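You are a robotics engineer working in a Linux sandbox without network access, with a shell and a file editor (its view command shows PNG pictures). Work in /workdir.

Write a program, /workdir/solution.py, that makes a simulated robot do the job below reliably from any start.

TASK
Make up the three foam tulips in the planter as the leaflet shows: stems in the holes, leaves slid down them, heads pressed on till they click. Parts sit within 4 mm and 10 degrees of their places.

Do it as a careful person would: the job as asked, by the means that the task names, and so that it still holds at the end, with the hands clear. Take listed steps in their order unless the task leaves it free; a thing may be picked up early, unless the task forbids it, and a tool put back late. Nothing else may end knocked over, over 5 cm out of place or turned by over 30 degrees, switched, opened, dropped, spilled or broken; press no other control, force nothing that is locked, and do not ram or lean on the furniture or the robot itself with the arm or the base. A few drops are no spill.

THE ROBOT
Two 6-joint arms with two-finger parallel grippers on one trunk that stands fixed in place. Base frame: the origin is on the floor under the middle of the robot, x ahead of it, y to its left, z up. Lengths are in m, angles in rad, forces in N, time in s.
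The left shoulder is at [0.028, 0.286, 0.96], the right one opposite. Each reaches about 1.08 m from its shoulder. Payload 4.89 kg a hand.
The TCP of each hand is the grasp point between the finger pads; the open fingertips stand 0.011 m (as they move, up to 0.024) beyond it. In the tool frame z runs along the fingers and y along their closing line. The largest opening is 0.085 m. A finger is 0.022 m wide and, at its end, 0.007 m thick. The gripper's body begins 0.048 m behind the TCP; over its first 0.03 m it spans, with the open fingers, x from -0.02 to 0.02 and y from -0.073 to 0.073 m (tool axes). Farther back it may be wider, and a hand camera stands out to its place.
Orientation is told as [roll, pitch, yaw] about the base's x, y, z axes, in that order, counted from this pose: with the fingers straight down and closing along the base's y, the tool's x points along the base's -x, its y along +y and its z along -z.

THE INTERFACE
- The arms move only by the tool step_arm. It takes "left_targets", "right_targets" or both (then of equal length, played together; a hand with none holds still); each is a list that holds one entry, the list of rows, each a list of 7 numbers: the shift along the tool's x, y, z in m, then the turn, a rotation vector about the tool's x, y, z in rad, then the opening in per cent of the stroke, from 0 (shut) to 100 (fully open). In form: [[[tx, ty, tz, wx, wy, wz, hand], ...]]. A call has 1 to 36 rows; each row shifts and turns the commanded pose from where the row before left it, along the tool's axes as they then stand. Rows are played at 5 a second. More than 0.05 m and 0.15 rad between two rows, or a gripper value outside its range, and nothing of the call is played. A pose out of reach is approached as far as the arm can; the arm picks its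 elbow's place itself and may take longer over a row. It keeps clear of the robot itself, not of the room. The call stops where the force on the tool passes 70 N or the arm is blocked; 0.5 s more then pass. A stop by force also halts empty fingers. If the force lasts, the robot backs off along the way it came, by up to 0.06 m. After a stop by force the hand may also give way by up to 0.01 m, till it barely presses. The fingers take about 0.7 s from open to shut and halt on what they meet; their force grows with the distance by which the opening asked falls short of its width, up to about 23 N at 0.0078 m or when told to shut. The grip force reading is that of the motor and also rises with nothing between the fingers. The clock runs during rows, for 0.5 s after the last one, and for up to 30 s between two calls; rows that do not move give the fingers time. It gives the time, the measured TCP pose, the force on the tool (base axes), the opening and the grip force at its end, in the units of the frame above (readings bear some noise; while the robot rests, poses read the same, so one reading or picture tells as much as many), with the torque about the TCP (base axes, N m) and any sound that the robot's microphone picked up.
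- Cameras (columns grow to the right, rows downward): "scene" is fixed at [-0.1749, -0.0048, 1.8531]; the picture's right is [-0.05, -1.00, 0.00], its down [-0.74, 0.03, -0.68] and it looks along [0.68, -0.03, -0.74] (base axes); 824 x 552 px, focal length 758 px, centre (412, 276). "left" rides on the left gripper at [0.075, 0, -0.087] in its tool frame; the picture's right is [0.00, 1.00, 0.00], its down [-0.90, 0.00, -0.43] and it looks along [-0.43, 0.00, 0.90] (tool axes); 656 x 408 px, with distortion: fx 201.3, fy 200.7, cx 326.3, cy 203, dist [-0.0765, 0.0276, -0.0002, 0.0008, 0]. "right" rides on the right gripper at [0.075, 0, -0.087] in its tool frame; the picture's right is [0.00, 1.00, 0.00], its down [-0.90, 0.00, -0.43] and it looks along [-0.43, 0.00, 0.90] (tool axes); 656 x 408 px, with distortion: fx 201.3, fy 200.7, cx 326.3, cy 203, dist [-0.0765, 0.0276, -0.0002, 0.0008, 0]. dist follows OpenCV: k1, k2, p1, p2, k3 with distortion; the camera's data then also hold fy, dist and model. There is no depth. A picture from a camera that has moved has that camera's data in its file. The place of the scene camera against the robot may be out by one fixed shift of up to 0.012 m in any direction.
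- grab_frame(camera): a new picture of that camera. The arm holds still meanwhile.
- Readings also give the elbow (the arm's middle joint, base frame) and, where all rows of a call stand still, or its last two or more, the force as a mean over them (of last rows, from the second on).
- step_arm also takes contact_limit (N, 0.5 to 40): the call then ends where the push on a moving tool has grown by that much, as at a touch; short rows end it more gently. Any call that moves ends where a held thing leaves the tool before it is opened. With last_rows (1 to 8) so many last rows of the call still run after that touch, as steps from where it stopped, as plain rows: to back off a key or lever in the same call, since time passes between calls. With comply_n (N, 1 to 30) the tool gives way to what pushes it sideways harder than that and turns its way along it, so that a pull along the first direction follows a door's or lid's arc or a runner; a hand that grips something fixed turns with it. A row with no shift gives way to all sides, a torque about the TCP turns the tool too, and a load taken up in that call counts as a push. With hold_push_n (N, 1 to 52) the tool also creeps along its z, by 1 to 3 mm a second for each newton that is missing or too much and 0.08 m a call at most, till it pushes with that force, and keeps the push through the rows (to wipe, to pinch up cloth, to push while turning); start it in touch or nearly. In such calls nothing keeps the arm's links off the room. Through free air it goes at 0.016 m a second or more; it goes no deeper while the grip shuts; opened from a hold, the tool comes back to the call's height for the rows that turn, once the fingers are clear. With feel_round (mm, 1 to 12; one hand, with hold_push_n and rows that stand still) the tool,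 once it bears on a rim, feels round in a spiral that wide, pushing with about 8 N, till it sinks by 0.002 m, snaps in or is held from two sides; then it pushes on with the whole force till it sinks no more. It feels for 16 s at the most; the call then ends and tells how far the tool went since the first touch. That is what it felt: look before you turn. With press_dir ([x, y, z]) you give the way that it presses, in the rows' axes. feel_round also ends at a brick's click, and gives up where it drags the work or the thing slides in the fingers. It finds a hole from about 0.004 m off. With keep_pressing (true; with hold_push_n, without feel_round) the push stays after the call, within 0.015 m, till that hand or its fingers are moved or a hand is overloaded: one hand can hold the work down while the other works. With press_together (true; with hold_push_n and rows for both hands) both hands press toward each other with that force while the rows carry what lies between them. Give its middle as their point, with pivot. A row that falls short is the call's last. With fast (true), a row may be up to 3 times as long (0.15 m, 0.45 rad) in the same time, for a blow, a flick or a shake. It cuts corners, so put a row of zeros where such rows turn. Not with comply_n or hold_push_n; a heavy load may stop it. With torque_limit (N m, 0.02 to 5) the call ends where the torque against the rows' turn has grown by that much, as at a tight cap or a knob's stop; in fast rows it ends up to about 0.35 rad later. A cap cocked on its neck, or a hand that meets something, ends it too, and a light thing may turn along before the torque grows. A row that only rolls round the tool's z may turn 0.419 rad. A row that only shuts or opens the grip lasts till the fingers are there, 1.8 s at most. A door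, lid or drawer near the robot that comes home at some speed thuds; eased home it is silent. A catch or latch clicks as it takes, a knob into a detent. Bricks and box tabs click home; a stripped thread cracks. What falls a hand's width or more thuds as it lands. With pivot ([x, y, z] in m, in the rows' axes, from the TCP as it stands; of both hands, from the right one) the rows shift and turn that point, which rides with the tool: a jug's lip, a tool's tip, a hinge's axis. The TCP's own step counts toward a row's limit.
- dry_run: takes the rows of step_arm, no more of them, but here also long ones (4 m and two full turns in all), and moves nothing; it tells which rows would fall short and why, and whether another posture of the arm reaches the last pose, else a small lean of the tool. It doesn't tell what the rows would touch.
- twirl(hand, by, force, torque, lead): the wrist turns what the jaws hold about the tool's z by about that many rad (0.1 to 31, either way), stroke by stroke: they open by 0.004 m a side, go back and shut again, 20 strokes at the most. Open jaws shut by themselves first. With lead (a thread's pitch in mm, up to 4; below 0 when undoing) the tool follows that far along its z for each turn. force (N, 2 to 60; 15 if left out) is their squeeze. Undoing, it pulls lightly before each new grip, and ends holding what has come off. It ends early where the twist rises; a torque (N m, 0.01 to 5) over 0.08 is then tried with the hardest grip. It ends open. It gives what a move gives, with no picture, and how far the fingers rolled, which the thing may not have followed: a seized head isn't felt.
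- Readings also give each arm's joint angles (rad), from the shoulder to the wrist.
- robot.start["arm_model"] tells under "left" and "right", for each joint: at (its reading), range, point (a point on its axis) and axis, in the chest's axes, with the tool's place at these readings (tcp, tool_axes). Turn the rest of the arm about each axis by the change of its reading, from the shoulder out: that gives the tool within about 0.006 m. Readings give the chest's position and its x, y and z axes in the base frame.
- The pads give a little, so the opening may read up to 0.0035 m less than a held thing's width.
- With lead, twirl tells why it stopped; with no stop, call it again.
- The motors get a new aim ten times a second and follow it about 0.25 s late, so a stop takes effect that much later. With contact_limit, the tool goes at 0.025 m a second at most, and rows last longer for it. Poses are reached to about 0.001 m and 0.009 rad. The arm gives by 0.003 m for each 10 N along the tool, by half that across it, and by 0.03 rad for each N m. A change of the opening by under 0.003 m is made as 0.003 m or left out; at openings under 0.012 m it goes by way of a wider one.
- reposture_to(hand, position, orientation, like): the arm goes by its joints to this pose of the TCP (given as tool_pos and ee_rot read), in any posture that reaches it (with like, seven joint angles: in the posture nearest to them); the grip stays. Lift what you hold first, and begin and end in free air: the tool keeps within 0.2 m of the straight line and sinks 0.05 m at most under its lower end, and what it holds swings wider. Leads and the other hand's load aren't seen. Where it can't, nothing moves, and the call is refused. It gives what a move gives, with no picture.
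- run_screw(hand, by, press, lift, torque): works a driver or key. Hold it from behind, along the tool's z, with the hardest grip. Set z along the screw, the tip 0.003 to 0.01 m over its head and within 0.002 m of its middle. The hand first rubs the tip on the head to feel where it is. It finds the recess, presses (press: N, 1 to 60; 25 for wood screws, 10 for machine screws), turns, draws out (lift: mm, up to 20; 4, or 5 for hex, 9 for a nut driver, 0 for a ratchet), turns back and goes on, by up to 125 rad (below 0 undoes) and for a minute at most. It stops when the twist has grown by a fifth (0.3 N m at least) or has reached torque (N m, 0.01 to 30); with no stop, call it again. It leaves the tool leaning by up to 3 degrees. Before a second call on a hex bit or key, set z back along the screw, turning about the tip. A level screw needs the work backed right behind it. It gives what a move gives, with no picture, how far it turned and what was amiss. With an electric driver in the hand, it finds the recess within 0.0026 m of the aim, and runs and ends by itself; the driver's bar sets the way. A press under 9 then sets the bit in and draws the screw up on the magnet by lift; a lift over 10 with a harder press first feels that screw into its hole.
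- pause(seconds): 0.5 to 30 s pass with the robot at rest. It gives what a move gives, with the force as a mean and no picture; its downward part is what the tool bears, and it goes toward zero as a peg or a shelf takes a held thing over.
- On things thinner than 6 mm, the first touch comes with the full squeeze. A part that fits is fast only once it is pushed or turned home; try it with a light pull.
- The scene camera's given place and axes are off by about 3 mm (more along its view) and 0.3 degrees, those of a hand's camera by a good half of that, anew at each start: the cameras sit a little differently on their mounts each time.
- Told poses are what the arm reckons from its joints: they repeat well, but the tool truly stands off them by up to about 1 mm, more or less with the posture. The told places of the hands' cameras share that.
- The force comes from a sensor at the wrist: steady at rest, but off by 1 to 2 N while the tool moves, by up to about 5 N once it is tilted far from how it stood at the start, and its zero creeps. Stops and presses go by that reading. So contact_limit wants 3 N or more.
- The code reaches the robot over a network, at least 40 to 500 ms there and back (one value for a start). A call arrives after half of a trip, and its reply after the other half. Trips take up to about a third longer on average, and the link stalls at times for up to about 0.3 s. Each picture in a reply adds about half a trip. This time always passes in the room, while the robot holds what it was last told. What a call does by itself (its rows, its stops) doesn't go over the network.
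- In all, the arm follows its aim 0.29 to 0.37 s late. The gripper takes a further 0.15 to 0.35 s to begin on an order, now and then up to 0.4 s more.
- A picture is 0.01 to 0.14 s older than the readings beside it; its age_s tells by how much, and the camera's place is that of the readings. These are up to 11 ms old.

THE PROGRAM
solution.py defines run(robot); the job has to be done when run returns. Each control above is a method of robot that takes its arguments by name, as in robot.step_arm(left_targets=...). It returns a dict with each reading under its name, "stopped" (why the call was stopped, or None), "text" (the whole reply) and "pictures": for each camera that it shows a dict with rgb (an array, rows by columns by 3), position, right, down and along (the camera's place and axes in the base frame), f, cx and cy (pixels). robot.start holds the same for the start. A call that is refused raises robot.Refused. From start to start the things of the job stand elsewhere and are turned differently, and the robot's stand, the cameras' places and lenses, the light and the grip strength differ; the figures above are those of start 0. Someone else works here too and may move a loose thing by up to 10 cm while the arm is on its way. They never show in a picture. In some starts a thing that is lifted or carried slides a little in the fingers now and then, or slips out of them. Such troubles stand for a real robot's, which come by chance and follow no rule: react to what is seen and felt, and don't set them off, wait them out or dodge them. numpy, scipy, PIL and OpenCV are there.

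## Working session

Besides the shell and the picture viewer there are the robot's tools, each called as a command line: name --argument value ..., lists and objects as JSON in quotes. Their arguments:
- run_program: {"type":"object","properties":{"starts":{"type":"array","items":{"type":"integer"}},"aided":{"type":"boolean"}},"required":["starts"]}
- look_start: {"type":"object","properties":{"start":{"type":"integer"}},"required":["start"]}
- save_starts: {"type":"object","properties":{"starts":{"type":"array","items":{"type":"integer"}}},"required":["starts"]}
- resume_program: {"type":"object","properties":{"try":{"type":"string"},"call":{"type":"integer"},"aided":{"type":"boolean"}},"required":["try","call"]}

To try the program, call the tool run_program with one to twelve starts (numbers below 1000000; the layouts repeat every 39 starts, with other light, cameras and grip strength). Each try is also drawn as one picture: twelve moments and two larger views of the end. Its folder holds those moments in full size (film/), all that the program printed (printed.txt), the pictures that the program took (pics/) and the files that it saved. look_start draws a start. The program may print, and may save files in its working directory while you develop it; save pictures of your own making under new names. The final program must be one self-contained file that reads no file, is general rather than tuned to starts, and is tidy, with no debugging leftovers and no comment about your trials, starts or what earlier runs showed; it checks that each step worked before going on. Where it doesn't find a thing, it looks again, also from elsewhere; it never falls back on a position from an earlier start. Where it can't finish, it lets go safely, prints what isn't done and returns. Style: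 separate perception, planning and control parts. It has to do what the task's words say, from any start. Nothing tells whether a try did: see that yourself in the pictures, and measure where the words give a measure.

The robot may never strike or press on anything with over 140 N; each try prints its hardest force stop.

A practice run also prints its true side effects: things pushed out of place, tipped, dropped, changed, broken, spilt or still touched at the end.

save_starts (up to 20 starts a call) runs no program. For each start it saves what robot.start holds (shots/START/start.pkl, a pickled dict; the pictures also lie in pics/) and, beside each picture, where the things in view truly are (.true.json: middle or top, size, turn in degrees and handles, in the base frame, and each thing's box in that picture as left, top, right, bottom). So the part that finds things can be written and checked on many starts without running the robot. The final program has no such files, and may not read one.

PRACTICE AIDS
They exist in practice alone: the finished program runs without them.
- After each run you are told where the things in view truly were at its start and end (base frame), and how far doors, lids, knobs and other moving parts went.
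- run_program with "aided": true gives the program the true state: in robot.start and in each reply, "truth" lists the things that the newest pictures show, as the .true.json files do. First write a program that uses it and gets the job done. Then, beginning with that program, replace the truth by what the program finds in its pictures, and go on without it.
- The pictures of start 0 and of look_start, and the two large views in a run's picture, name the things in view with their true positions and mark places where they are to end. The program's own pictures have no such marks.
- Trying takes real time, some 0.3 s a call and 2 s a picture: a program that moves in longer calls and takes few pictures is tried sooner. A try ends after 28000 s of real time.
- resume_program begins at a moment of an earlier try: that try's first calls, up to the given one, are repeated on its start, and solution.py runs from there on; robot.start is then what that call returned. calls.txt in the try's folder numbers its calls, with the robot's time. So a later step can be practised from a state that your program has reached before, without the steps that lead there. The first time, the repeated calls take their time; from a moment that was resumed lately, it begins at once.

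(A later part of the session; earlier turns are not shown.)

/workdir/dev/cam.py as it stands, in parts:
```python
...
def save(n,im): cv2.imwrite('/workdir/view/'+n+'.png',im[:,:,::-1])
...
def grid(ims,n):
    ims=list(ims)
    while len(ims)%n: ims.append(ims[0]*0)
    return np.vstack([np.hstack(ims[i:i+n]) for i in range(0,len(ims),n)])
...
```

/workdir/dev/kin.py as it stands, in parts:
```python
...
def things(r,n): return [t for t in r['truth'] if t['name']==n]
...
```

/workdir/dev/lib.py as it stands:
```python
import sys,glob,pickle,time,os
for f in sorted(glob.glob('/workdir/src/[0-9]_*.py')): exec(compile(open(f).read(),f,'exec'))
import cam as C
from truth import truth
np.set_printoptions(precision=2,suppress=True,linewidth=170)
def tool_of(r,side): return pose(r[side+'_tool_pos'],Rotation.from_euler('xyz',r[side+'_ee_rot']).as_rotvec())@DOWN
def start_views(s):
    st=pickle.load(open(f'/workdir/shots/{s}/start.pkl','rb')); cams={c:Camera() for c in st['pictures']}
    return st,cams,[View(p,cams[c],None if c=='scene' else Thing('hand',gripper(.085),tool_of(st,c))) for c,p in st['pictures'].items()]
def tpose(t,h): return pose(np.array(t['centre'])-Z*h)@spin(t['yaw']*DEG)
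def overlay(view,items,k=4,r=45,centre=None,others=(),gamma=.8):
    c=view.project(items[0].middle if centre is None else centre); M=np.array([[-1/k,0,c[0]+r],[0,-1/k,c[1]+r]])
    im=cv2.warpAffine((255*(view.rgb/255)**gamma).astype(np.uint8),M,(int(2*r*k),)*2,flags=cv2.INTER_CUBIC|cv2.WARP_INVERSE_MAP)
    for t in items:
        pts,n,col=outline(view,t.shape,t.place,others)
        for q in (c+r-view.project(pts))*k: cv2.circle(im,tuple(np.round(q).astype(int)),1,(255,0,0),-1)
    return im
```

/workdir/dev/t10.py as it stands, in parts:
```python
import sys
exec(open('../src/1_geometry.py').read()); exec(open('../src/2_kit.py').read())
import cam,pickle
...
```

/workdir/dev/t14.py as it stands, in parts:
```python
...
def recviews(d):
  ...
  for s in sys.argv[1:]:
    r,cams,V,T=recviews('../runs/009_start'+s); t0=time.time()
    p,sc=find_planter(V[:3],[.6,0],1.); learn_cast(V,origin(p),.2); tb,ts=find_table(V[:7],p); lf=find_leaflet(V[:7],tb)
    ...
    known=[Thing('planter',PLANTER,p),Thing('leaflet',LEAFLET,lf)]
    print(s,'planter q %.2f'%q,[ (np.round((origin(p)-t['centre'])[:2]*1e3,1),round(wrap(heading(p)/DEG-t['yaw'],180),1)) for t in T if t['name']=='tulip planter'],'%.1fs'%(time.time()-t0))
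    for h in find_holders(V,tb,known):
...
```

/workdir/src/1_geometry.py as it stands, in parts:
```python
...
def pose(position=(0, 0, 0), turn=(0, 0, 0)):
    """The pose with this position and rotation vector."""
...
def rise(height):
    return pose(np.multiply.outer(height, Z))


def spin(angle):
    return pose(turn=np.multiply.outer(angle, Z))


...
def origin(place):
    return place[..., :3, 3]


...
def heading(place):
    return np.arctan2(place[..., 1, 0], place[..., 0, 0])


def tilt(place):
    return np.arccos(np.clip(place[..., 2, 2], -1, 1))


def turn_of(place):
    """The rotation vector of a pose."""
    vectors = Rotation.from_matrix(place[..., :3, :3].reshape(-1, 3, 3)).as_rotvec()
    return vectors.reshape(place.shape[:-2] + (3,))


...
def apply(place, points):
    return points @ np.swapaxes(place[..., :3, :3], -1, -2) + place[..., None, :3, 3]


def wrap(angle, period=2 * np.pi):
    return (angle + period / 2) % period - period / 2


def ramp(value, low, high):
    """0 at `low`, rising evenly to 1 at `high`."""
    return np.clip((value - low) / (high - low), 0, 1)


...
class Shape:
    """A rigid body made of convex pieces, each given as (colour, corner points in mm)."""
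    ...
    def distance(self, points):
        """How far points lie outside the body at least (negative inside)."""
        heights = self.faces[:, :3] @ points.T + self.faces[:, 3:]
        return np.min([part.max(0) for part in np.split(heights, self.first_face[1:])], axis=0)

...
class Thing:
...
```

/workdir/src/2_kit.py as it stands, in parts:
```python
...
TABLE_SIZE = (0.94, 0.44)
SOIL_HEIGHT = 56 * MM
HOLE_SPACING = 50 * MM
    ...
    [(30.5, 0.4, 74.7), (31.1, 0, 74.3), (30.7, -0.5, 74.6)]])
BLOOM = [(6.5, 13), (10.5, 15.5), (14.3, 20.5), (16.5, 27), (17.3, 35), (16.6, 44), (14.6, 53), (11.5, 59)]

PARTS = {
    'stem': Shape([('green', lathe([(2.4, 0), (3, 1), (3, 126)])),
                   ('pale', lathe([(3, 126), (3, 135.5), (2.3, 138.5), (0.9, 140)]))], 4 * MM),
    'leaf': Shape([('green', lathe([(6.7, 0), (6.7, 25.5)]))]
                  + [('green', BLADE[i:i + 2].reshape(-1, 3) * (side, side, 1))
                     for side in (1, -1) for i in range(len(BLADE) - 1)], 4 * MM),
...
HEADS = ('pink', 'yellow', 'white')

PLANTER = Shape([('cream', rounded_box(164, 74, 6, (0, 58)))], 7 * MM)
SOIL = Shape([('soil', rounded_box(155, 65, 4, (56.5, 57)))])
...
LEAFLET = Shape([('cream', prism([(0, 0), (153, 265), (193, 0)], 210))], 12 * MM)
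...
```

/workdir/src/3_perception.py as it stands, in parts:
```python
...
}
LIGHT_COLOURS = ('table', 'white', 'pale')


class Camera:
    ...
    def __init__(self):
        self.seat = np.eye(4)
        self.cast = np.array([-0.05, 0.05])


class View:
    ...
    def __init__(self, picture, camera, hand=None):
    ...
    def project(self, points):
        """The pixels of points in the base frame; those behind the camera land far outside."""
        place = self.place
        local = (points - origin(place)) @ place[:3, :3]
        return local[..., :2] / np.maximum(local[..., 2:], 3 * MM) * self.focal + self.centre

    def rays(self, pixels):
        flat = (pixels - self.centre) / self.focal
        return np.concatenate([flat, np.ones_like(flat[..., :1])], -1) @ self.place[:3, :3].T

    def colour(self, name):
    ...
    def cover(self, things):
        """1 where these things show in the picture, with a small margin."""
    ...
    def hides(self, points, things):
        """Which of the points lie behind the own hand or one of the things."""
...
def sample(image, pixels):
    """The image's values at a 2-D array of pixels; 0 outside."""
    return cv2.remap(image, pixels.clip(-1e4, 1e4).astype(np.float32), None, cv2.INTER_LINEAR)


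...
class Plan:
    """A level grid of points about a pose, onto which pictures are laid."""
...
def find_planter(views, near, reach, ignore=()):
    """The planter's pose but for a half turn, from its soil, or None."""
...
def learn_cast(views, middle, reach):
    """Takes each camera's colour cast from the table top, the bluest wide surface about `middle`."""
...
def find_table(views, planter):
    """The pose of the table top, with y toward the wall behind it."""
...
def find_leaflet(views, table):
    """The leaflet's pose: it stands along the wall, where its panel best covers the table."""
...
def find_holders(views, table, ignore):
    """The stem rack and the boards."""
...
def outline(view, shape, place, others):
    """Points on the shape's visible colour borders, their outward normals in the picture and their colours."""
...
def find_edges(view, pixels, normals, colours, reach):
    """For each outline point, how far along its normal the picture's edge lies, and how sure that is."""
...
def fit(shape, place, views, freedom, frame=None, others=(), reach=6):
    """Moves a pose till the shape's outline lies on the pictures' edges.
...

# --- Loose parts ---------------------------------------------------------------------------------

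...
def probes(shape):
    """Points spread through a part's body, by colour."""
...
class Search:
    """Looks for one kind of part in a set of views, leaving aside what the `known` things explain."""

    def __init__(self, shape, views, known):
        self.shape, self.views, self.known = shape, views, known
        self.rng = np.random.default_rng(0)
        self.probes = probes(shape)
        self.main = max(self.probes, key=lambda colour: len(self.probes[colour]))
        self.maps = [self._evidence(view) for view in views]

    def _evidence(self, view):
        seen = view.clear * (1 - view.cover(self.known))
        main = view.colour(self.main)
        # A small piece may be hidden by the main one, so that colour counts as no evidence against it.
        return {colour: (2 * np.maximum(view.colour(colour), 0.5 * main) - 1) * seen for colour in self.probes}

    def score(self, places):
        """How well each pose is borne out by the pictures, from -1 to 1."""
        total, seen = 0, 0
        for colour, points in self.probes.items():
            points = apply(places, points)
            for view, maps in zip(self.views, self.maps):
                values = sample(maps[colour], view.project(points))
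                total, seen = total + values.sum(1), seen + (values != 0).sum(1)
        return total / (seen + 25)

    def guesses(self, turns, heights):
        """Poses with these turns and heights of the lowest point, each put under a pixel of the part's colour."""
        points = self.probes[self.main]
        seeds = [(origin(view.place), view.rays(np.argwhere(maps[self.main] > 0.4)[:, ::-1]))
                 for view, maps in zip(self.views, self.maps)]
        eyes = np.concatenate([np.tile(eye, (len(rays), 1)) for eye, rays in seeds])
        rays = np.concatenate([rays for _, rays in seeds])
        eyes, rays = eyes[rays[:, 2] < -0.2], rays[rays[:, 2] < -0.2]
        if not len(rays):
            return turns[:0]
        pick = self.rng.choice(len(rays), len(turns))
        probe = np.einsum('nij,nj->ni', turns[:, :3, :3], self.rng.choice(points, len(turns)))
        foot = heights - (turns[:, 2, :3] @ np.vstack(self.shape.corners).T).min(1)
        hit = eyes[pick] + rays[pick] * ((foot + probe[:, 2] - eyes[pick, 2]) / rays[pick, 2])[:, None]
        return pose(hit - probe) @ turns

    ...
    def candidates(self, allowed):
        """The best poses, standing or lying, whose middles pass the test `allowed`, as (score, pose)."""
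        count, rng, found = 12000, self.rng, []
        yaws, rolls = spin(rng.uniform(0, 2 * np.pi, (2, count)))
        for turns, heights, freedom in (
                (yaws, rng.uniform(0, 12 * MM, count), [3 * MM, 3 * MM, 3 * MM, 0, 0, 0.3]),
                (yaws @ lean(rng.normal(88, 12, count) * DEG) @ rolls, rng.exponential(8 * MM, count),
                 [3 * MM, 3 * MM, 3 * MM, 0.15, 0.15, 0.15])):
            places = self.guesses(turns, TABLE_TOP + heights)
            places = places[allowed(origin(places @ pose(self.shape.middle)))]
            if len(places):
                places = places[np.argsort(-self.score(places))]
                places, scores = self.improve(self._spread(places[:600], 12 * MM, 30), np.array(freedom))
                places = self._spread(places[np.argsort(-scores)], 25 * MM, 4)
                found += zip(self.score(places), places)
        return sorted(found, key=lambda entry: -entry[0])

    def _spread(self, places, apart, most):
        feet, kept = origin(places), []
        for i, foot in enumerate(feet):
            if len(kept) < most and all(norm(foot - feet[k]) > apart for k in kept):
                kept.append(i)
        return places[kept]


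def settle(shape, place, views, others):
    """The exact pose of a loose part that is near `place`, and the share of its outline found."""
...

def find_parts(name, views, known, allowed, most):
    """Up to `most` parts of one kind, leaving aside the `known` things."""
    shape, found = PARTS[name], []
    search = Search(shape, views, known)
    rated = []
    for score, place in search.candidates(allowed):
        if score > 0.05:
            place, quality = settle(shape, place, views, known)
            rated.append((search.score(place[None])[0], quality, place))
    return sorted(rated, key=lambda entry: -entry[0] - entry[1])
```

View /workdir/view/a.png

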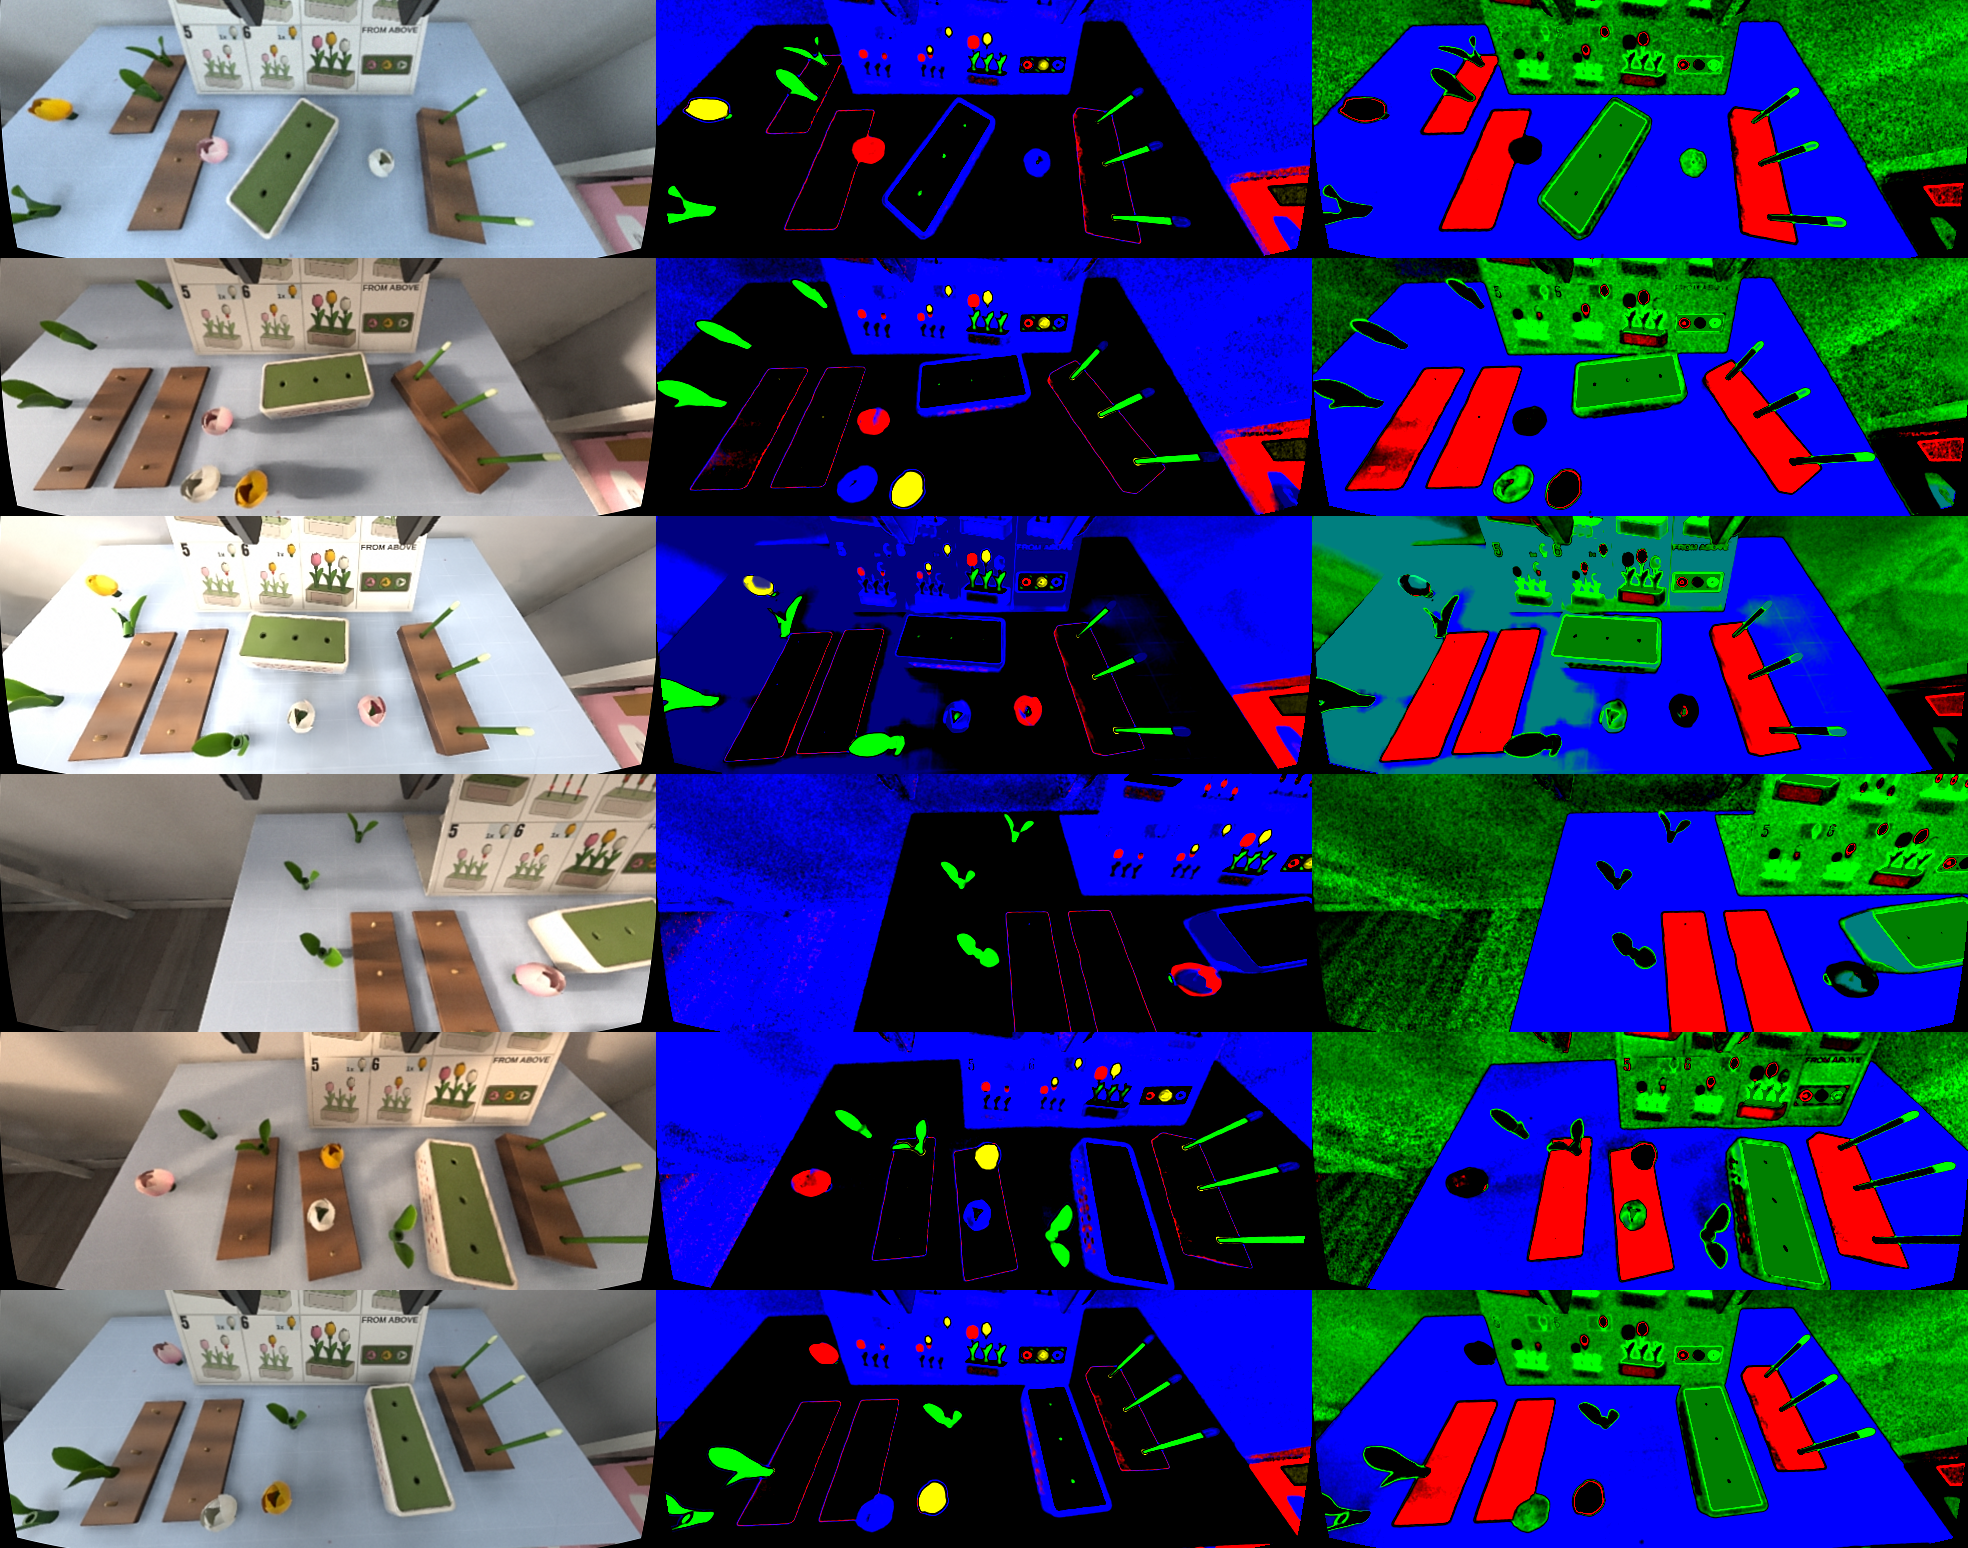

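```bash
cd /workdir/src; python - <<'E'
s=open('3_perception.py').read()
a=s.index("# --- Loose parts")
s=s[:a]+'''# --- The planter ---------------------------------------------------------------------------------

def hole_pose(planter, hole):
    """The mouth of a hole, counted from 0 to 2."""
    return planter @ pose([(hole - 1) * HOLE_SPACING, 0, SOIL_HEIGHT])


def find_hole(view, mouth, others):
    """The middle of the dark spot of an empty hole near the pose `mouth`, or None."""
    plan = Plan(mouth @ rise(-2 * MM), 12 * MM, 0.3 * MM)
    pixels = view.project(plan.points)
    if sample(view.clear, pixels).min() < 0.5 or view.hides(origin(mouth @ rise(4 * MM))[None], others)[0]:
        return None
    green = sample(view.rgb[..., 1], pixels)
    dark = 1 - green / max(np.median(green), 1)
    smooth = cv2.GaussianBlur(dark, (0, 0), 5)
    _, depth, _, cell = cv2.minMaxLoc(smooth)
    spot = plan.points[cell[::-1]]
    for _ in range(3):
        weight = ramp(dark, 0.4 * depth, 0.8 * depth) * (norm(plan.points - spot) < 5.5 * MM)
        spot = np.tensordot(weight, plan.points, 2) / weight.sum() if weight.any() else spot
    radius = np.sqrt(weight.sum() / np.pi) * plan.cell
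    return spot if depth > 0.3 and 2 * MM < radius < 5 * MM and norm(spot - origin(mouth)) < 9 * MM else None


def fit_planter(views, planter, others):
    return fit(SOIL, planter, views, [8 * MM, 8 * MM, 1e-5, 1e-5, 1e-5, 0.1], others=others)


def calibrate(views, planter, marks):
    """Finds how a hand's camera sits from marks on the planter, and returns the planter's pose.

    `marks` holds (view, point in the planter's frame, pixel where it shows).
    """
    camera = views[0].camera
    spread = np.array([2 * MM] * 3 + [0.2 * DEG] * 3 + [20 * MM, 20 * MM, 0.5 * MM, 0.1])

    def unpack(values):
        values = values * spread
        camera.seat = pose(values[:3], values[3:6])
        return planter @ pose(values[6:9], values[9] * Z)

    def misfit(values):
        place = unpack(values)
        return np.concatenate([(view.project(apply(place, point[None])[0]) - pixel) / 0.3
                               for view, point, pixel in marks] + [values])

    result = least_squares(misfit, np.zeros(10), loss='soft_l1')
    return unpack(result.x), np.median(np.abs(result.fun[:-10])) * 0.3


def hole_marks(views, planter, others):
    marks = []
    for view in views:
        here, _ = fit_planter([view], planter, others)
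        for hole in range(3):
            spot = find_hole(view, hole_pose(here, hole), others)
            if spot is not None:
                marks.append((view, origin(hole_pose(rise(-2 * MM), hole)), view.project(spot)))
    return marks


def print_on_side(views, planter, others):
    """How much red print shows on the planter's front side, or None if no view shows that side well."""
    along, up = np.meshgrid(np.arange(-0.065, 0.065, 0.001), np.arange(0.012, 0.048, 0.001))
    side = apply(planter, np.stack([along, np.full_like(along, -0.0375), up], -1))
    best, amount = 500, None
    for view in views:
        pixels = view.project(side)
        seen = sample(view.clear * (1 - view.cover(others)), pixels) > 0.99
        corners = pixels[[0, 0, -1, -1], [0, -1, -1, 0]].astype(np.float32)
        area = cv2.contourArea(corners) * seen.mean()
        if (origin(view.place) - side[0, 0]) @ planter[:3, 1] < 0 and seen.mean() > 0.4 and area > best:
            red = sample(view.chroma[..., 0], pixels)
            best, amount = area, np.percentile((red - cv2.blur(red, (21, 1)))[seen], 92)
    return amount


'''+s[a:]
s=s.replace('''    def __init__(self, shape, views, known):
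        self.shape, self.views, self.known = shape, views, known
''','''    def __init__(self, shape, views, known, table):
        self.shape, self.views, self.known, self.table = shape, views, known, table
''')
s=s.replace('''        main = view.colour(self.main)
''','''        if self.main != 'green':
            seen = seen * cv2.erode(view.cover([self.table]), np.ones((7, 7)))
        main = view.colour(self.main)
''')
a=s.index("def find_parts")
s=s[:a]+'''def find_parts(name, views, known, table, allowed, most):
    """Up to `most` parts of one kind on the table, leaving aside the `known` things."""
    shape, found = PARTS[name], []
    while len(found) < most:
        search = Search(shape, views, known + found, table)
        rated = []
        for score, place in search.candidates(allowed):
            if score > 0:
                place, quality = settle(shape, place, views, known + found)
                rated.append((search.score(place[None])[0], quality, place))
        rated.sort(key=lambda entry: -entry[0] - 2 * entry[1])
        before = len(found)
        for score, quality, place in rated:
            part = Thing(name, shape, place)
            part.rating=(score,quality)
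            if score > 0.1 and quality > 0.45 and len(found) < most and not any(overlap(part, other) for other in known + found):
                found.append(part)
        if len(found) == before:
            break
    return found


def overlap(part, other):
    """Whether a part would lie within another thing."""
    return (other.shape.distance(apply(inv(other.place), part.cloud)) < 2 * MM).mean() > 0.25


'''
open('3_perception.py','w').write(s)
s=open('2_kit.py').read()
s=s.replace("PLANTER = Shape","TABLE = Shape([('table', box((-470, 470), (-220, 220), (-20, 0)))])\nPLANTER = Shape")
open('2_kit.py','w').write(s)
E
cd ../dev; cat > t16.py <<'E'
from t14 import *
for s in sys.argv[1:]:
    r,cams,V,T=recviews('../runs/009_start'+s); t0=time.time()
    p,sc=find_planter(V[:3],[.6,0],1.); learn_cast(V,origin(p),.2); tb,ts=find_table(V[:7],p); lf=find_leaflet(V[:7],tb)
    V=[v for v in V if v.tag!='start']; lf=Thing('leaflet',LEAFLET,lf); table=Thing('table',TABLE,tb)
    p,q=fit_planter(V,p,[lf]); M=hole_marks(V,p,[lf]); p,e=calibrate(V,p,M); cam=V[0].camera
    tp=[t for t in T if t['name']=='tulip planter'][0]
    if abs(wrap(heading(p)-tp['yaw']*DEG))>1: p=p@spin(np.pi)
    print(s,'marks',len(M),'res %.2f'%e,origin(cam.seat)*1e3,turn_of(cam.seat)/DEG,'planter',(origin(p)+Z*.029-tp['centre'])*1e3,'%.1f'%wrap(heading(p)/DEG-tp['yaw']),'print',print_on_side(V,p,[lf]),print_on_side(V,p@spin(np.pi),[lf]),'%.1fs'%(time.time()-t0))
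    print('   soilfit',[(np.round(origin(inv(p)@a)[:2]*1e3,1).tolist(),round(float(b),2)) for a,b in [fit_planter([v],p,[lf]) for v in V]])
    known=[Thing('planter',PLANTER,p),lf]
    allowed=lambda P:(np.abs(apply(inv(tb),P)[:,:2])<np.array(TABLE_SIZE)/2).all(1)
    out=[]
    for n in ('yellow','pink','white','leaf','stem'):
        F=find_parts(n,V,known,table,allowed,1 if n in HEADS else 3); known+=F
        for f in F:
            pl=f.place; m=origin(pl@rise({'stem':.07,'leaf':.0375}.get(n,.03))); t=min(T,key=lambda t:norm(np.subtract(t['centre'],m)))
            out.append('%s %.2f/%.2f e%.1f z%.1f t%d/%d'%(n[0],*f.rating,norm((m-t['centre'])[:2])*1e3,(m-t['centre'])[2]*1e3,tilt(pl)/DEG,t['tilt'])+(' y%d'%wrap(heading(pl)/DEG-t['yaw'],180) if n=='leaf' and t['tilt']<20 else ''))
    print('  ',len(out),' | '.join(out),'%.1fs'%(time.time()-t0))
    for h in find_holders(V,tb,known):
        t=min(T,key=lambda t:norm(np.subtract(t['centre'],h.middle))); print('  ',h.name,t['name'],np.round((h.middle-t['centre'])[:2]*1e3),round(wrap(heading(h.place)/DEG-t['yaw']-90,180)),end='')
    print()
E
python t16.py 41 42 45 46 47 53 58 62
```

```text
41 marks 22 res 0.14 [ 1.19  0.78 -5.12] [0.12 0.18 0.23] planter [ 0.25 -0.01  0.15] -0.0 print 0.03957399 0.007532934 2.0s
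   soilfit [([-0.1, 0.3], 0.8), ([-0.2, 0.1], 0.85), ([0.3, -0.3], 0.8), ([2.1, 0.2], 0.84), ([-0.1, 0.2], 0.66), ([0.4, 0.0], 0.74), ([0.3, 0.7], 0.73), ([0.5, -0.7], 0.72)]
   8 y 0.74/0.83 e0.7 z-1.3 t8/0 | p 0.76/0.75 e0.6 z-1.2 t0/0 | w 0.79/0.84 e0.8 z-1.7 t1/0 | l 0.50/0.88 e0.7 z0.4 t0/0 y0 | l 0.37/0.77 e0.3 z0.0 t0/0 y0 | s 0.24/0.71 e1.3 z-0.8 t0/1 | s 0.16/0.68 e1.2 z-0.6 t0/1 | s 0.15/0.63 e2.4 z5.2 t0/1 8.3s
   rack stem rack [-4.  0.] 1   board flower board [ 0. -4.] 0   board leaf board [ 1. -7.] -1
42 marks 22 res 0.14 [ 0.32 -0.42  2.73] [-0.2  -0.06  0.11] planter [0.28 0.37 0.44] 0.3 print 0.055957083 None 2.2s
   soilfit [([0.5, -0.3], 0.87), ([-0.0, -0.8], 0.89), ([-0.8, -0.8], 0.81), ([-0.2, 0.4], 0.75), ([-0.6, -0.3], 0.73), ([0.2, -0.1], 0.9), ([-0.7, -0.3], 0.82), ([-0.3, -0.1], 0.86)]
   9 y 0.84/0.72 e0.8 z-1.8 t1/0 | p 0.69/0.79 e1.4 z0.5 t96/97 | w 0.45/0.57 e1.4 z-1.3 t1/0 | l 0.49/0.81 e0.8 z0.5 t0/0 y0 | l 0.29/0.74 e0.8 z0.7 t0/0 y0 | l 0.48/0.64 e1.1 z0.2 t0/0 y0 | s 0.14/0.68 e0.5 z-0.4 t1/1 | s 0.47/0.51 e179.3 z-62.8 t124/1 | s 0.20/0.47 e191.1 z-20.6 t0/1 7.0s
   rack stem rack [-3.  2.] -1   board flower board [ 2. -3.] 1   board leaf board [ 1. -5.] 0
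45 marks 22 res 0.13 [ 0.74 -1.48  0.69] [-0.1   0.07  0.08] planter [-1.35  0.49  0.63] 0.2 print 0.15347496 0.008094556 1.9s
   soilfit [([1.2, 0.1], 0.73), ([0.5, -0.0], 0.88), ([0.5, -1.0], 0.86), ([0.3, -0.9], 0.6), ([-0.2, -0.0], 0.67), ([1.1, 0.3], 0.76), ([-0.3, -0.1], 0.66), ([0.6, -1.0], 0.78)]
   9 y 0.80/0.71 e0.6 z-1.4 t2/0 | p 0.44/0.85 e1.3 z1.5 t0/0 | w 0.47/0.60 e0.7 z-0.6 t1/0 | l 0.59/0.90 e1.1 z1.4 t0/0 y0 | l 0.52/0.88 e0.7 z0.3 t0/0 y0 | l 0.11/0.80 e0.7 z1.1 t0/0 y0 | s 0.24/0.71 e0.3 z0.4 t1/1 | s 0.18/0.72 e0.2 z-0.1 t1/1 | s 0.11/0.64 e0.8 z-0.1 t1/1 7.4s
   rack stem rack [-1.  1.] 0   board leaf board [ 0. -3.] -1   board flower board [ 0. -1.] -1
46 marks 23 res 0.09 [ 0.18  1.88 -4.11] [-0.08  0.01 -0.1 ] planter [-1.44 -1.01 -0.12] 0.0 print 0.07616448 None 2.2s
   soilfit [([0.2, 0.1], 0.91), ([0.5, -0.2], 0.89), ([-0.3, -0.3], 0.86), ([0.1, -0.1], 0.77), ([-0.3, -0.3], 0.84), ([0.2, 0.0], 0.92), ([-0.2, -0.4], 0.74), ([0.3, 0.0], 0.85)]
   6 y 0.44/0.76 e1.4 z-0.3 t0/0 | p 0.64/0.71 e1.9 z-1.7 t1/0 | w 0.56/0.79 e1.2 z-2.1 t1/0 | l 0.62/0.81 e1.3 z0.2 t0/0 y0 | l 0.24/0.77 e1.2 z0.5 t0/0 y0 | l 0.28/0.72 e1.9 z-0.8 t87/87 8.4s
   rack stem rack [-5.  1.] 1   board leaf board [-1. -4.] -1   board flower board [-1. -4.] 0
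47 marks 23 res 0.12 [-0.78 -0.04  0.48] [-0.11 -0.06 -0.01] planter [-0.67 -1.28 -0.06] -0.5 print 0.047578957 None 1.9s
   soilfit [([0.3, 0.4], 0.69), ([0.1, -0.3], 0.91), ([-1.2, -0.7], 0.81), ([-0.6, -0.8], 0.8), ([-0.1, -0.5], 0.77), ([-0.1, -0.0], 0.83), ([0.3, -0.4], 0.8), ([-0.2, -0.3], 0.83)]
   8 y 0.83/0.87 e1.9 z-1.4 t0/0 | p 0.72/0.69 e1.2 z-2.2 t4/0 | w 0.50/0.71 e1.1 z-1.4 t2/0 | l 0.64/0.86 e0.9 z0.3 t0/0 y0 | l 0.26/0.88 e1.1 z0.3 t0/0 y0 | l 0.46/0.75 e1.1 z1.1 t0/0 y0 | s 0.22/0.66 e2.1 z-0.9 t1/1 | s 0.15/0.67 e0.9 z-0.8 t1/1 7.4s
   rack stem rack [-5.  0.] 0   board leaf board [ 2. -5.] 0   board flower board [-0. -1.] 2
53 marks 23 res 0.09 [ 0.86  0.27 -2.48] [-0.21 -0.34  0.67] planter [-1.38 -0.52 -0.16] 0.1 print 0.06744483 None 2.0s
   soilfit [([0.3, -0.3], 0.9), ([-0.2, -0.3], 0.91), ([-0.7, -0.5], 0.85), ([-0.2, -0.2], 0.85), ([-0.5, -0.5], 0.79), ([0.3, -0.0], 0.92), ([-0.6, -0.6], 0.86), ([0.4, -0.1], 0.81)]
   8 y 0.82/0.77 e0.8 z-1.0 t1/0 | p 0.82/0.75 e0.9 z-1.8 t1/0 | w 0.75/0.79 e1.4 z-2.2 t0/0 | l 0.56/0.92 e0.7 z-0.0 t0/0 y0 | l 0.48/0.83 e0.2 z-0.4 t0/0 y0 | l 0.25/0.82 e0.4 z-0.8 t88/87 | s 0.25/0.68 e1.6 z-1.3 t1/1 | s 0.11/0.65 e1.8 z-0.9 t1/1 8.3s
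   rack stem rack [-4.  3.] -1   board flower board [-0. -4.] 0   board leaf board [ 6. -3.] -1
58 marks 23 res 0.11 [ 0.93  0.43 -0.85] [-0.12  0.25  0.26] planter [-0.43  2.73  0.23] 0.2 print 0.070602745 None 1.8s
   soilfit [([0.7, -0.4], 0.9), ([-0.3, -0.3], 0.9), ([-0.3, -0.0], 0.83), ([0.2, -0.1], 0.85), ([-0.4, -0.1], 0.85), ([0.5, 0.2], 0.91), ([-1.0, -0.3], 0.87), ([0.0, 0.2], 0.77)]
   8 y 0.81/0.79 e1.7 z-2.1 t0/0 | p 0.23/0.67 e0.8 z-1.2 t1/0 | w 0.58/0.65 e0.7 z-1.1 t1/0 | l 0.67/0.90 e1.1 z0.2 t0/0 y0 | l 0.46/0.86 e1.0 z0.4 t0/0 y0 | l 0.44/0.85 e1.4 z-0.2 t0/0 y0 | s 0.36/0.69 e1.2 z-0.4 t1/1 | s 0.25/0.69 e1.3 z-0.1 t1/1 6.8s
   rack stem rack [1. 5.] 0   board flower board [-3. -2.] 0   board leaf board [-3. -5.] 0
62 marks 21 res 0.13 [0.83 0.81 0.16] [ 0.07 -0.03  0.14] planter [-0.91 -1.51  0.13] 0.1 print 0.044747572 0.007192676 2.0s
   soilfit [([-0.1, 0.0], 0.92), ([0.1, -0.6], 0.91), ([0.4, -1.3], 0.68), ([0.0, 0.0], 0.0), ([-0.1, -0.2], 0.8), ([0.3, -0.0], 0.88), ([0.2, -0.3], 0.86), ([0.2, -0.4], 0.88)]
   9 y 0.82/0.79 e0.7 z-1.3 t0/0 | p 0.81/0.77 e2.0 z0.2 t2/0 | w 0.83/0.73 e1.1 z-1.9 t2/0 | l 0.68/0.90 e2.2 z-0.5 t0/0 y0 | l 0.48/0.81 e0.9 z-0.7 t0/0 y0 | l 0.28/0.74 e0.8 z-0.5 t0/0 y0 | s 0.28/0.72 e1.4 z-0.2 t1/1 | s 0.29/0.70 e1.8 z0.0 t1/1 | s 0.24/0.70 e1.5 z0.1 t1/1 6.4s
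   rack stem rack [-3.  0.] 0   board flower board [-4. -6.] 0   board leaf board [-2. -5.] -2
```

```bash
cd /workdir/dev; cat > t17.py <<'E'
from t14 import *
r,cams,V,T=recviews('../runs/008_start7')
tp=[t for t in T if t['name']=='tulip planter'][0]; p=tpose(tp,.029); learn_cast(V,origin(p),.3)
cal=[v for v in V if v.tag=='cal']; p,e=calibrate(cal,p,hole_marks(cal,p,[])); print(e,origin(cal[0].camera.seat)*1e3)
H=[v for v in V if v.tag in('head','headtop')]
R=[]
for name,c,VV in (('white',[.67,-.14,.72],H[:7]),('pink',[.74,-.204,.72],H[7:])):
    pl,q=fit(PARTS[name],pose(c),VV,[.005,.005,1e-5,1e-5,1e-5,1e-5]); print(name,q,origin(pl)*1e3)
    for v in VV:
        pts,n,col=outline(v,PARTS[name],pl,[]); px=v.project(pts); miss,sure=find_edges(v,px,n,col,4)
        ok=(sure>.4)&(col!='green'); R+= [np.r_[(origin(v.place)-origin(pl))*1e3,d/norm(d)] for d in v.rays((px+miss[:,None]*n)[ok])]
        ok=(sure>.4)&(col=='green')
        if ok.any(): print('  collar miss mm',np.median(miss[ok])*norm(origin(v.place)-c)/201*1e3,end='')
R=np.array(R); zs=np.arange(11,62,.25)
P=R[:,None,:3]+R[:,None,3:]*((zs-R[:,2:3])/R[:,5:6])[...,None]; rho=norm(P[...,:2]); cs=np.abs(R[:,5])
K=np.array([13,15.5,20.5,27,35,44,53,59.])
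def res(x):
    k=K.copy(); k[-1]=x[8]; rr=np.interp(zs,k,x[:8])-np.maximum(zs-x[8],0)*20-np.maximum(13-zs,0)*20
    return np.r_[(rho-rr).min(1)*np.sqrt(cs),(x[:8]-[b[0] for b in BLOOM])*1.5]
x=least_squares(res,np.r_[[b[0] for b in BLOOM],59],loss='soft_l1',f_scale=.5,diff_step=1e-2); print(x.x,np.std(x.fun),len(R))
L=[v for v in V if v.tag in('leaf','leaftop')]
pl,q=fit(PARTS['leaf'],pose([.43,.147,.72])@spin(-81*DEG),L,[.005,.005,.002,.02,.02,.1]); print('leaf',q,origin(pl)*1e3,tilt(pl)/DEG)
M=[]
for v in L:
    pts,n,col=outline(v,PARTS['leaf'],pl,[]); px=v.project(pts); miss,sure=find_edges(v,px,n,col,3); loc=apply(inv(pl),pts)*1e3
    M+=list(np.c_[loc,miss*norm(origin(v.place)-pts)/201*1e3][sure>.4])
M=np.array(M); print([(z,round(np.median(M[(M[:,2]>=z)&(M[:,2]<z+8),3]),2)) for z in range(-2,75,8)])
k=[v for v in V if v.tag=='rack']; t=[t for t in T if t['name']=='tulip stem']
ims=[overlay(v,[Thing('',PARTS['leaf'],pl)],k=3,r=55) for v in L[::4]]
C.save('a',C.grid(ims,6))
E
python t17.py
```

```text
0.12890355496885775 [-2.63 -0.7  -0.36]
white 0.7755095187537746 [ 671.69 -139.91  720.  ]
  collar miss mm 0.3615724776445683  collar miss mm 0.3832368595742091  collar miss mm 0.4977286515103699pink 0.784135490894777 [ 740.89 -204.16  720.  ]
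  collar miss mm 0.2132604426205879  collar miss mm 0.13842612152902312  collar miss mm 0.09205336597981481[ 6.5  10.11 14.73 17.23 17.32 16.51 13.98 10.97 58.69] 0.9090701648916775 776
leaf 0.9019708420485764 [430.08 146.68 719.7 ] 0.06811691453684547
[(-2, np.float64(0.39)), (6, np.float64(0.46)), (14, np.float64(0.58)), (22, np.float64(0.56)), (30, np.float64(0.29)), (38, np.float64(0.25)), (46, np.float64(0.43)), (54, np.float64(0.44)), (62, np.float64(0.38)), (70, np.float64(0.34))]
```

```bash
cd /workdir/src; python - <<'E'
s=open('2_kit.py').read()
s=s.replace("BLOOM = [(6.5, 13), (10.5, 15.5), (14.3, 20.5), (16.5, 27), (17.3, 35), (16.6, 44), (14.6, 53), (11.5, 59)]","BLOOM = [(6.5, 13), (10.1, 15.5), (14.7, 20.5), (17.1, 27), (17.3, 35), (16.5, 44), (14, 53), (11, 58.5)]")
s=s.replace("[(6.7, 0), (6.7, 25.5)]","[(6.9, 0), (6.9, 25.5)]")
open('2_kit.py','w').write(s)
s=open('3_perception.py').read()
a=s.index("    def _evidence"); b=s.index("    def guesses")
s=s[:a]+'''    def _evidence(self, view):
        """For each colour a map: above 0 where the part may show, below 0 where it cannot, else 0."""
        alike = [thing for thing in self.known if {'cream', self.main} & set(thing.shape.colours)]
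        telling = view.clear * (1 - view.cover(alike))
        if self.main != 'green':
            telling *= cv2.erode(view.cover([self.table]), np.ones((7, 7)))
        bare = 1 - view.cover(self.known)
        maps = {}
        for colour in self.probes:
            # A small piece may be hidden by the main one, whose colour is thus no evidence against it.
            fits = 2 * np.maximum(cv2.dilate(view.colour(colour), CROSS), 0.5 * view.colour(self.main)) - 1
            maps[colour] = fits * telling * np.where(fits > 0, 1, bare)
        return maps

    def votes(self, places):
        """The evidence at each probe in each view, as an array of poses by views by probes."""
        return np.concatenate([np.stack([sample(maps[colour], view.project(apply(places, points)))
                                         for view, maps in zip(self.views, self.maps)], 1)
                               for colour, points in self.probes.items()], 2)

    def score(self, places):
        return self.votes(places).mean(2).sum(1)

    def support(self, place):
        """The share of the evidence that speaks for a pose."""
        votes = self.votes(place[None])
        return votes.clip(0).sum() / (np.abs(votes).sum() + 5)

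'''+s[b:]
s=s.replace("LIGHT_COLOURS = ('table', 'white', 'pale')\n","LIGHT_COLOURS = ('table', 'white', 'pale')\nCROSS = cv2.getStructuringElement(cv2.MORPH_CROSS, (3, 3))\n")
a=s.index("        rated = []\n        for score, place in search"); b=s.index("def overlap")
s=s[:a]+'''        rated = []
        for place in search.candidates(allowed):
            if search.support(place) > 0.5:
                place, quality = settle(shape, place, views, known + found)
                rated.append((quality * search.support(place), place))
        before = len(found)
        for rating, place in sorted(rated, key=lambda entry: -entry[0]):
            part = Thing(name, shape, place)
            part.rating=(rating,search.support(place))
            if rating > 0.38 and len(found) < most and not any(overlap(part, other) for other in known + found):
                found.append(part)
        if len(found) == before:
            break
    return found


'''+s[b:]
s=s.replace('''                places = self._spread(places[np.argsort(-scores)], 25 * MM, 4)
                found += zip(self.score(places), places)
        return sorted(found, key=lambda entry: -entry[0])
''','''                found += list(self._spread(places[np.argsort(-scores)], 25 * MM, 4))
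        return found
''').replace("pass the test `allowed`, as (score, pose).","pass the test `allowed`.")
open('3_perception.py','w').write(s)
E
cd ../dev; python - <<'E'
s=open('t16.py').read()
s=s.replace("    print('   soilfit'","    #print('   soilfit'").replace("    print(s,'marks'","    #print(s,'marks'")
s=s.replace("    out=[]\n","    out=[]; known+=find_holders(V,tb,known)\n")
s=s[:s.index("    for h in find_holders")]
s=s.replace("print('  ',len(out)","print(s,len(out)")
open('t16.py','w').write(s)
E
python t16.py 41 42 45 46 47 53 58 62
```

```text
41 9 y 0.81/0.94 e1.3 z-0.3 t0/0 | p 0.73/0.95 e0.7 z-0.7 t1/0 | w 0.83/0.97 e1.0 z-1.4 t0/0 | l 0.85/0.97 e0.7 z0.4 t0/0 y0 | l 0.61/0.78 e1.5 z0.1 t0/0 y0 | l 0.61/0.79 e0.3 z0.0 t0/0 y0 | s 0.83/0.96 e1.2 z-0.7 t0/1 | s 0.82/0.97 e1.2 z-0.8 t0/1 | s 0.81/0.95 e2.1 z-1.0 t0/1 7.8s
42 9 y 0.71/0.97 e0.7 z-0.7 t1/0 | p 0.79/0.96 e1.5 z0.8 t95/97 | w 0.51/0.84 e1.3 z-0.3 t1/0 | l 0.71/0.87 e0.9 z0.5 t0/0 y0 | l 0.67/0.91 e0.8 z0.4 t0/0 y0 | l 0.56/0.87 e1.1 z-0.0 t0/0 y0 | s 0.80/0.97 e0.4 z-0.5 t1/1 | s 0.80/0.96 e0.8 z-0.6 t1/1 | s 0.75/0.93 e1.3 z-0.4 t1/1 8.6s
45 9 y 0.73/0.98 e0.5 z-0.6 t2/0 | p 0.76/0.89 e1.0 z1.4 t0/0 | w 0.63/0.97 e0.6 z-0.2 t0/0 | l 0.85/0.95 e1.0 z1.3 t0/0 y0 | l 0.83/0.95 e0.7 z0.3 t0/0 y0 | l 0.67/0.85 e0.7 z1.1 t0/0 y1 | s 0.85/0.97 e0.3 z-0.2 t1/1 | s 0.81/0.97 e0.1 z0.4 t1/1 | s 0.76/0.96 e0.9 z-0.1 t1/1 8.3s
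46 9 y 0.68/0.86 e1.2 z-0.2 t0/0 | p 0.69/0.92 e1.8 z-0.9 t1/0 | w 0.75/0.92 e1.1 z-1.2 t0/0 | l 0.76/0.94 e1.3 z0.2 t0/0 y0 | l 0.56/0.73 e1.2 z0.4 t0/0 y0 | l 0.66/0.84 e1.6 z0.1 t87/87 | s 0.83/0.95 e2.4 z-0.9 t1/1 | s 0.81/0.96 e1.2 z-1.0 t1/1 | s 0.77/0.89 e1.8 z-0.7 t2/1 11.6s
47 9 y 0.84/0.97 e1.8 z-0.7 t0/0 | p 0.66/0.91 e0.7 z-1.5 t9/0 | w 0.66/0.91 e1.3 z-0.8 t1/0 | l 0.82/0.96 e0.9 z0.3 t0/0 y0 | l 0.78/0.88 e1.1 z0.2 t0/0 y0 | l 0.65/0.83 e1.0 z1.0 t0/0 y0 | s 0.83/0.93 e1.1 z-0.9 t1/1 | s 0.82/0.96 e1.1 z-0.8 t1/1 | s 0.79/0.97 e2.0 z-0.9 t1/1 9.4s
53 8 y 0.74/0.97 e0.8 z-0.4 t1/0 | p 0.75/0.97 e0.7 z-1.8 t1/0 | w 0.76/0.95 e1.3 z-1.3 t0/0 | l 0.88/0.95 e0.6 z0.0 t0/0 y0 | l 0.77/0.93 e0.3 z-0.9 t0/0 y0 | s 0.84/0.96 e2.0 z-1.0 t1/1 | s 0.82/0.97 e1.6 z-1.3 t1/1 | s 0.79/0.90 e1.5 z-0.4 t1/1 9.9s
58 9 y 0.75/0.96 e1.9 z-0.9 t1/0 | p 0.50/0.71 e1.0 z-0.8 t0/0 | w 0.65/0.92 e0.5 z-0.2 t0/0 | l 0.85/0.95 e1.1 z0.2 t0/0 y0 | l 0.77/0.90 e1.4 z-0.3 t0/0 y0 | l 0.77/0.89 e1.0 z0.3 t0/0 y0 | s 0.83/0.97 e1.4 z-0.1 t1/1 | s 0.82/0.97 e1.0 z-0.5 t1/1 | s 0.71/0.85 e1.7 z-0.5 t1/1 8.6s
62 9 y 0.77/0.97 e0.7 z-0.7 t1/0 | p 0.76/0.96 e2.3 z1.1 t1/0 | w 0.76/0.97 e1.2 z-1.3 t1/0 | l 0.87/0.96 e2.2 z-0.4 t0/0 y0 | l 0.73/0.91 e1.0 z-0.8 t0/0 y0 | l 0.61/0.83 e0.3 z-1.6 t0/0 y0 | s 0.86/0.97 e1.3 z-0.3 t1/1 | s 0.86/0.97 e1.4 z-0.0 t1/1 | s 0.81/0.95 e1.7 z-0.0 t1/1 8.1s
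```

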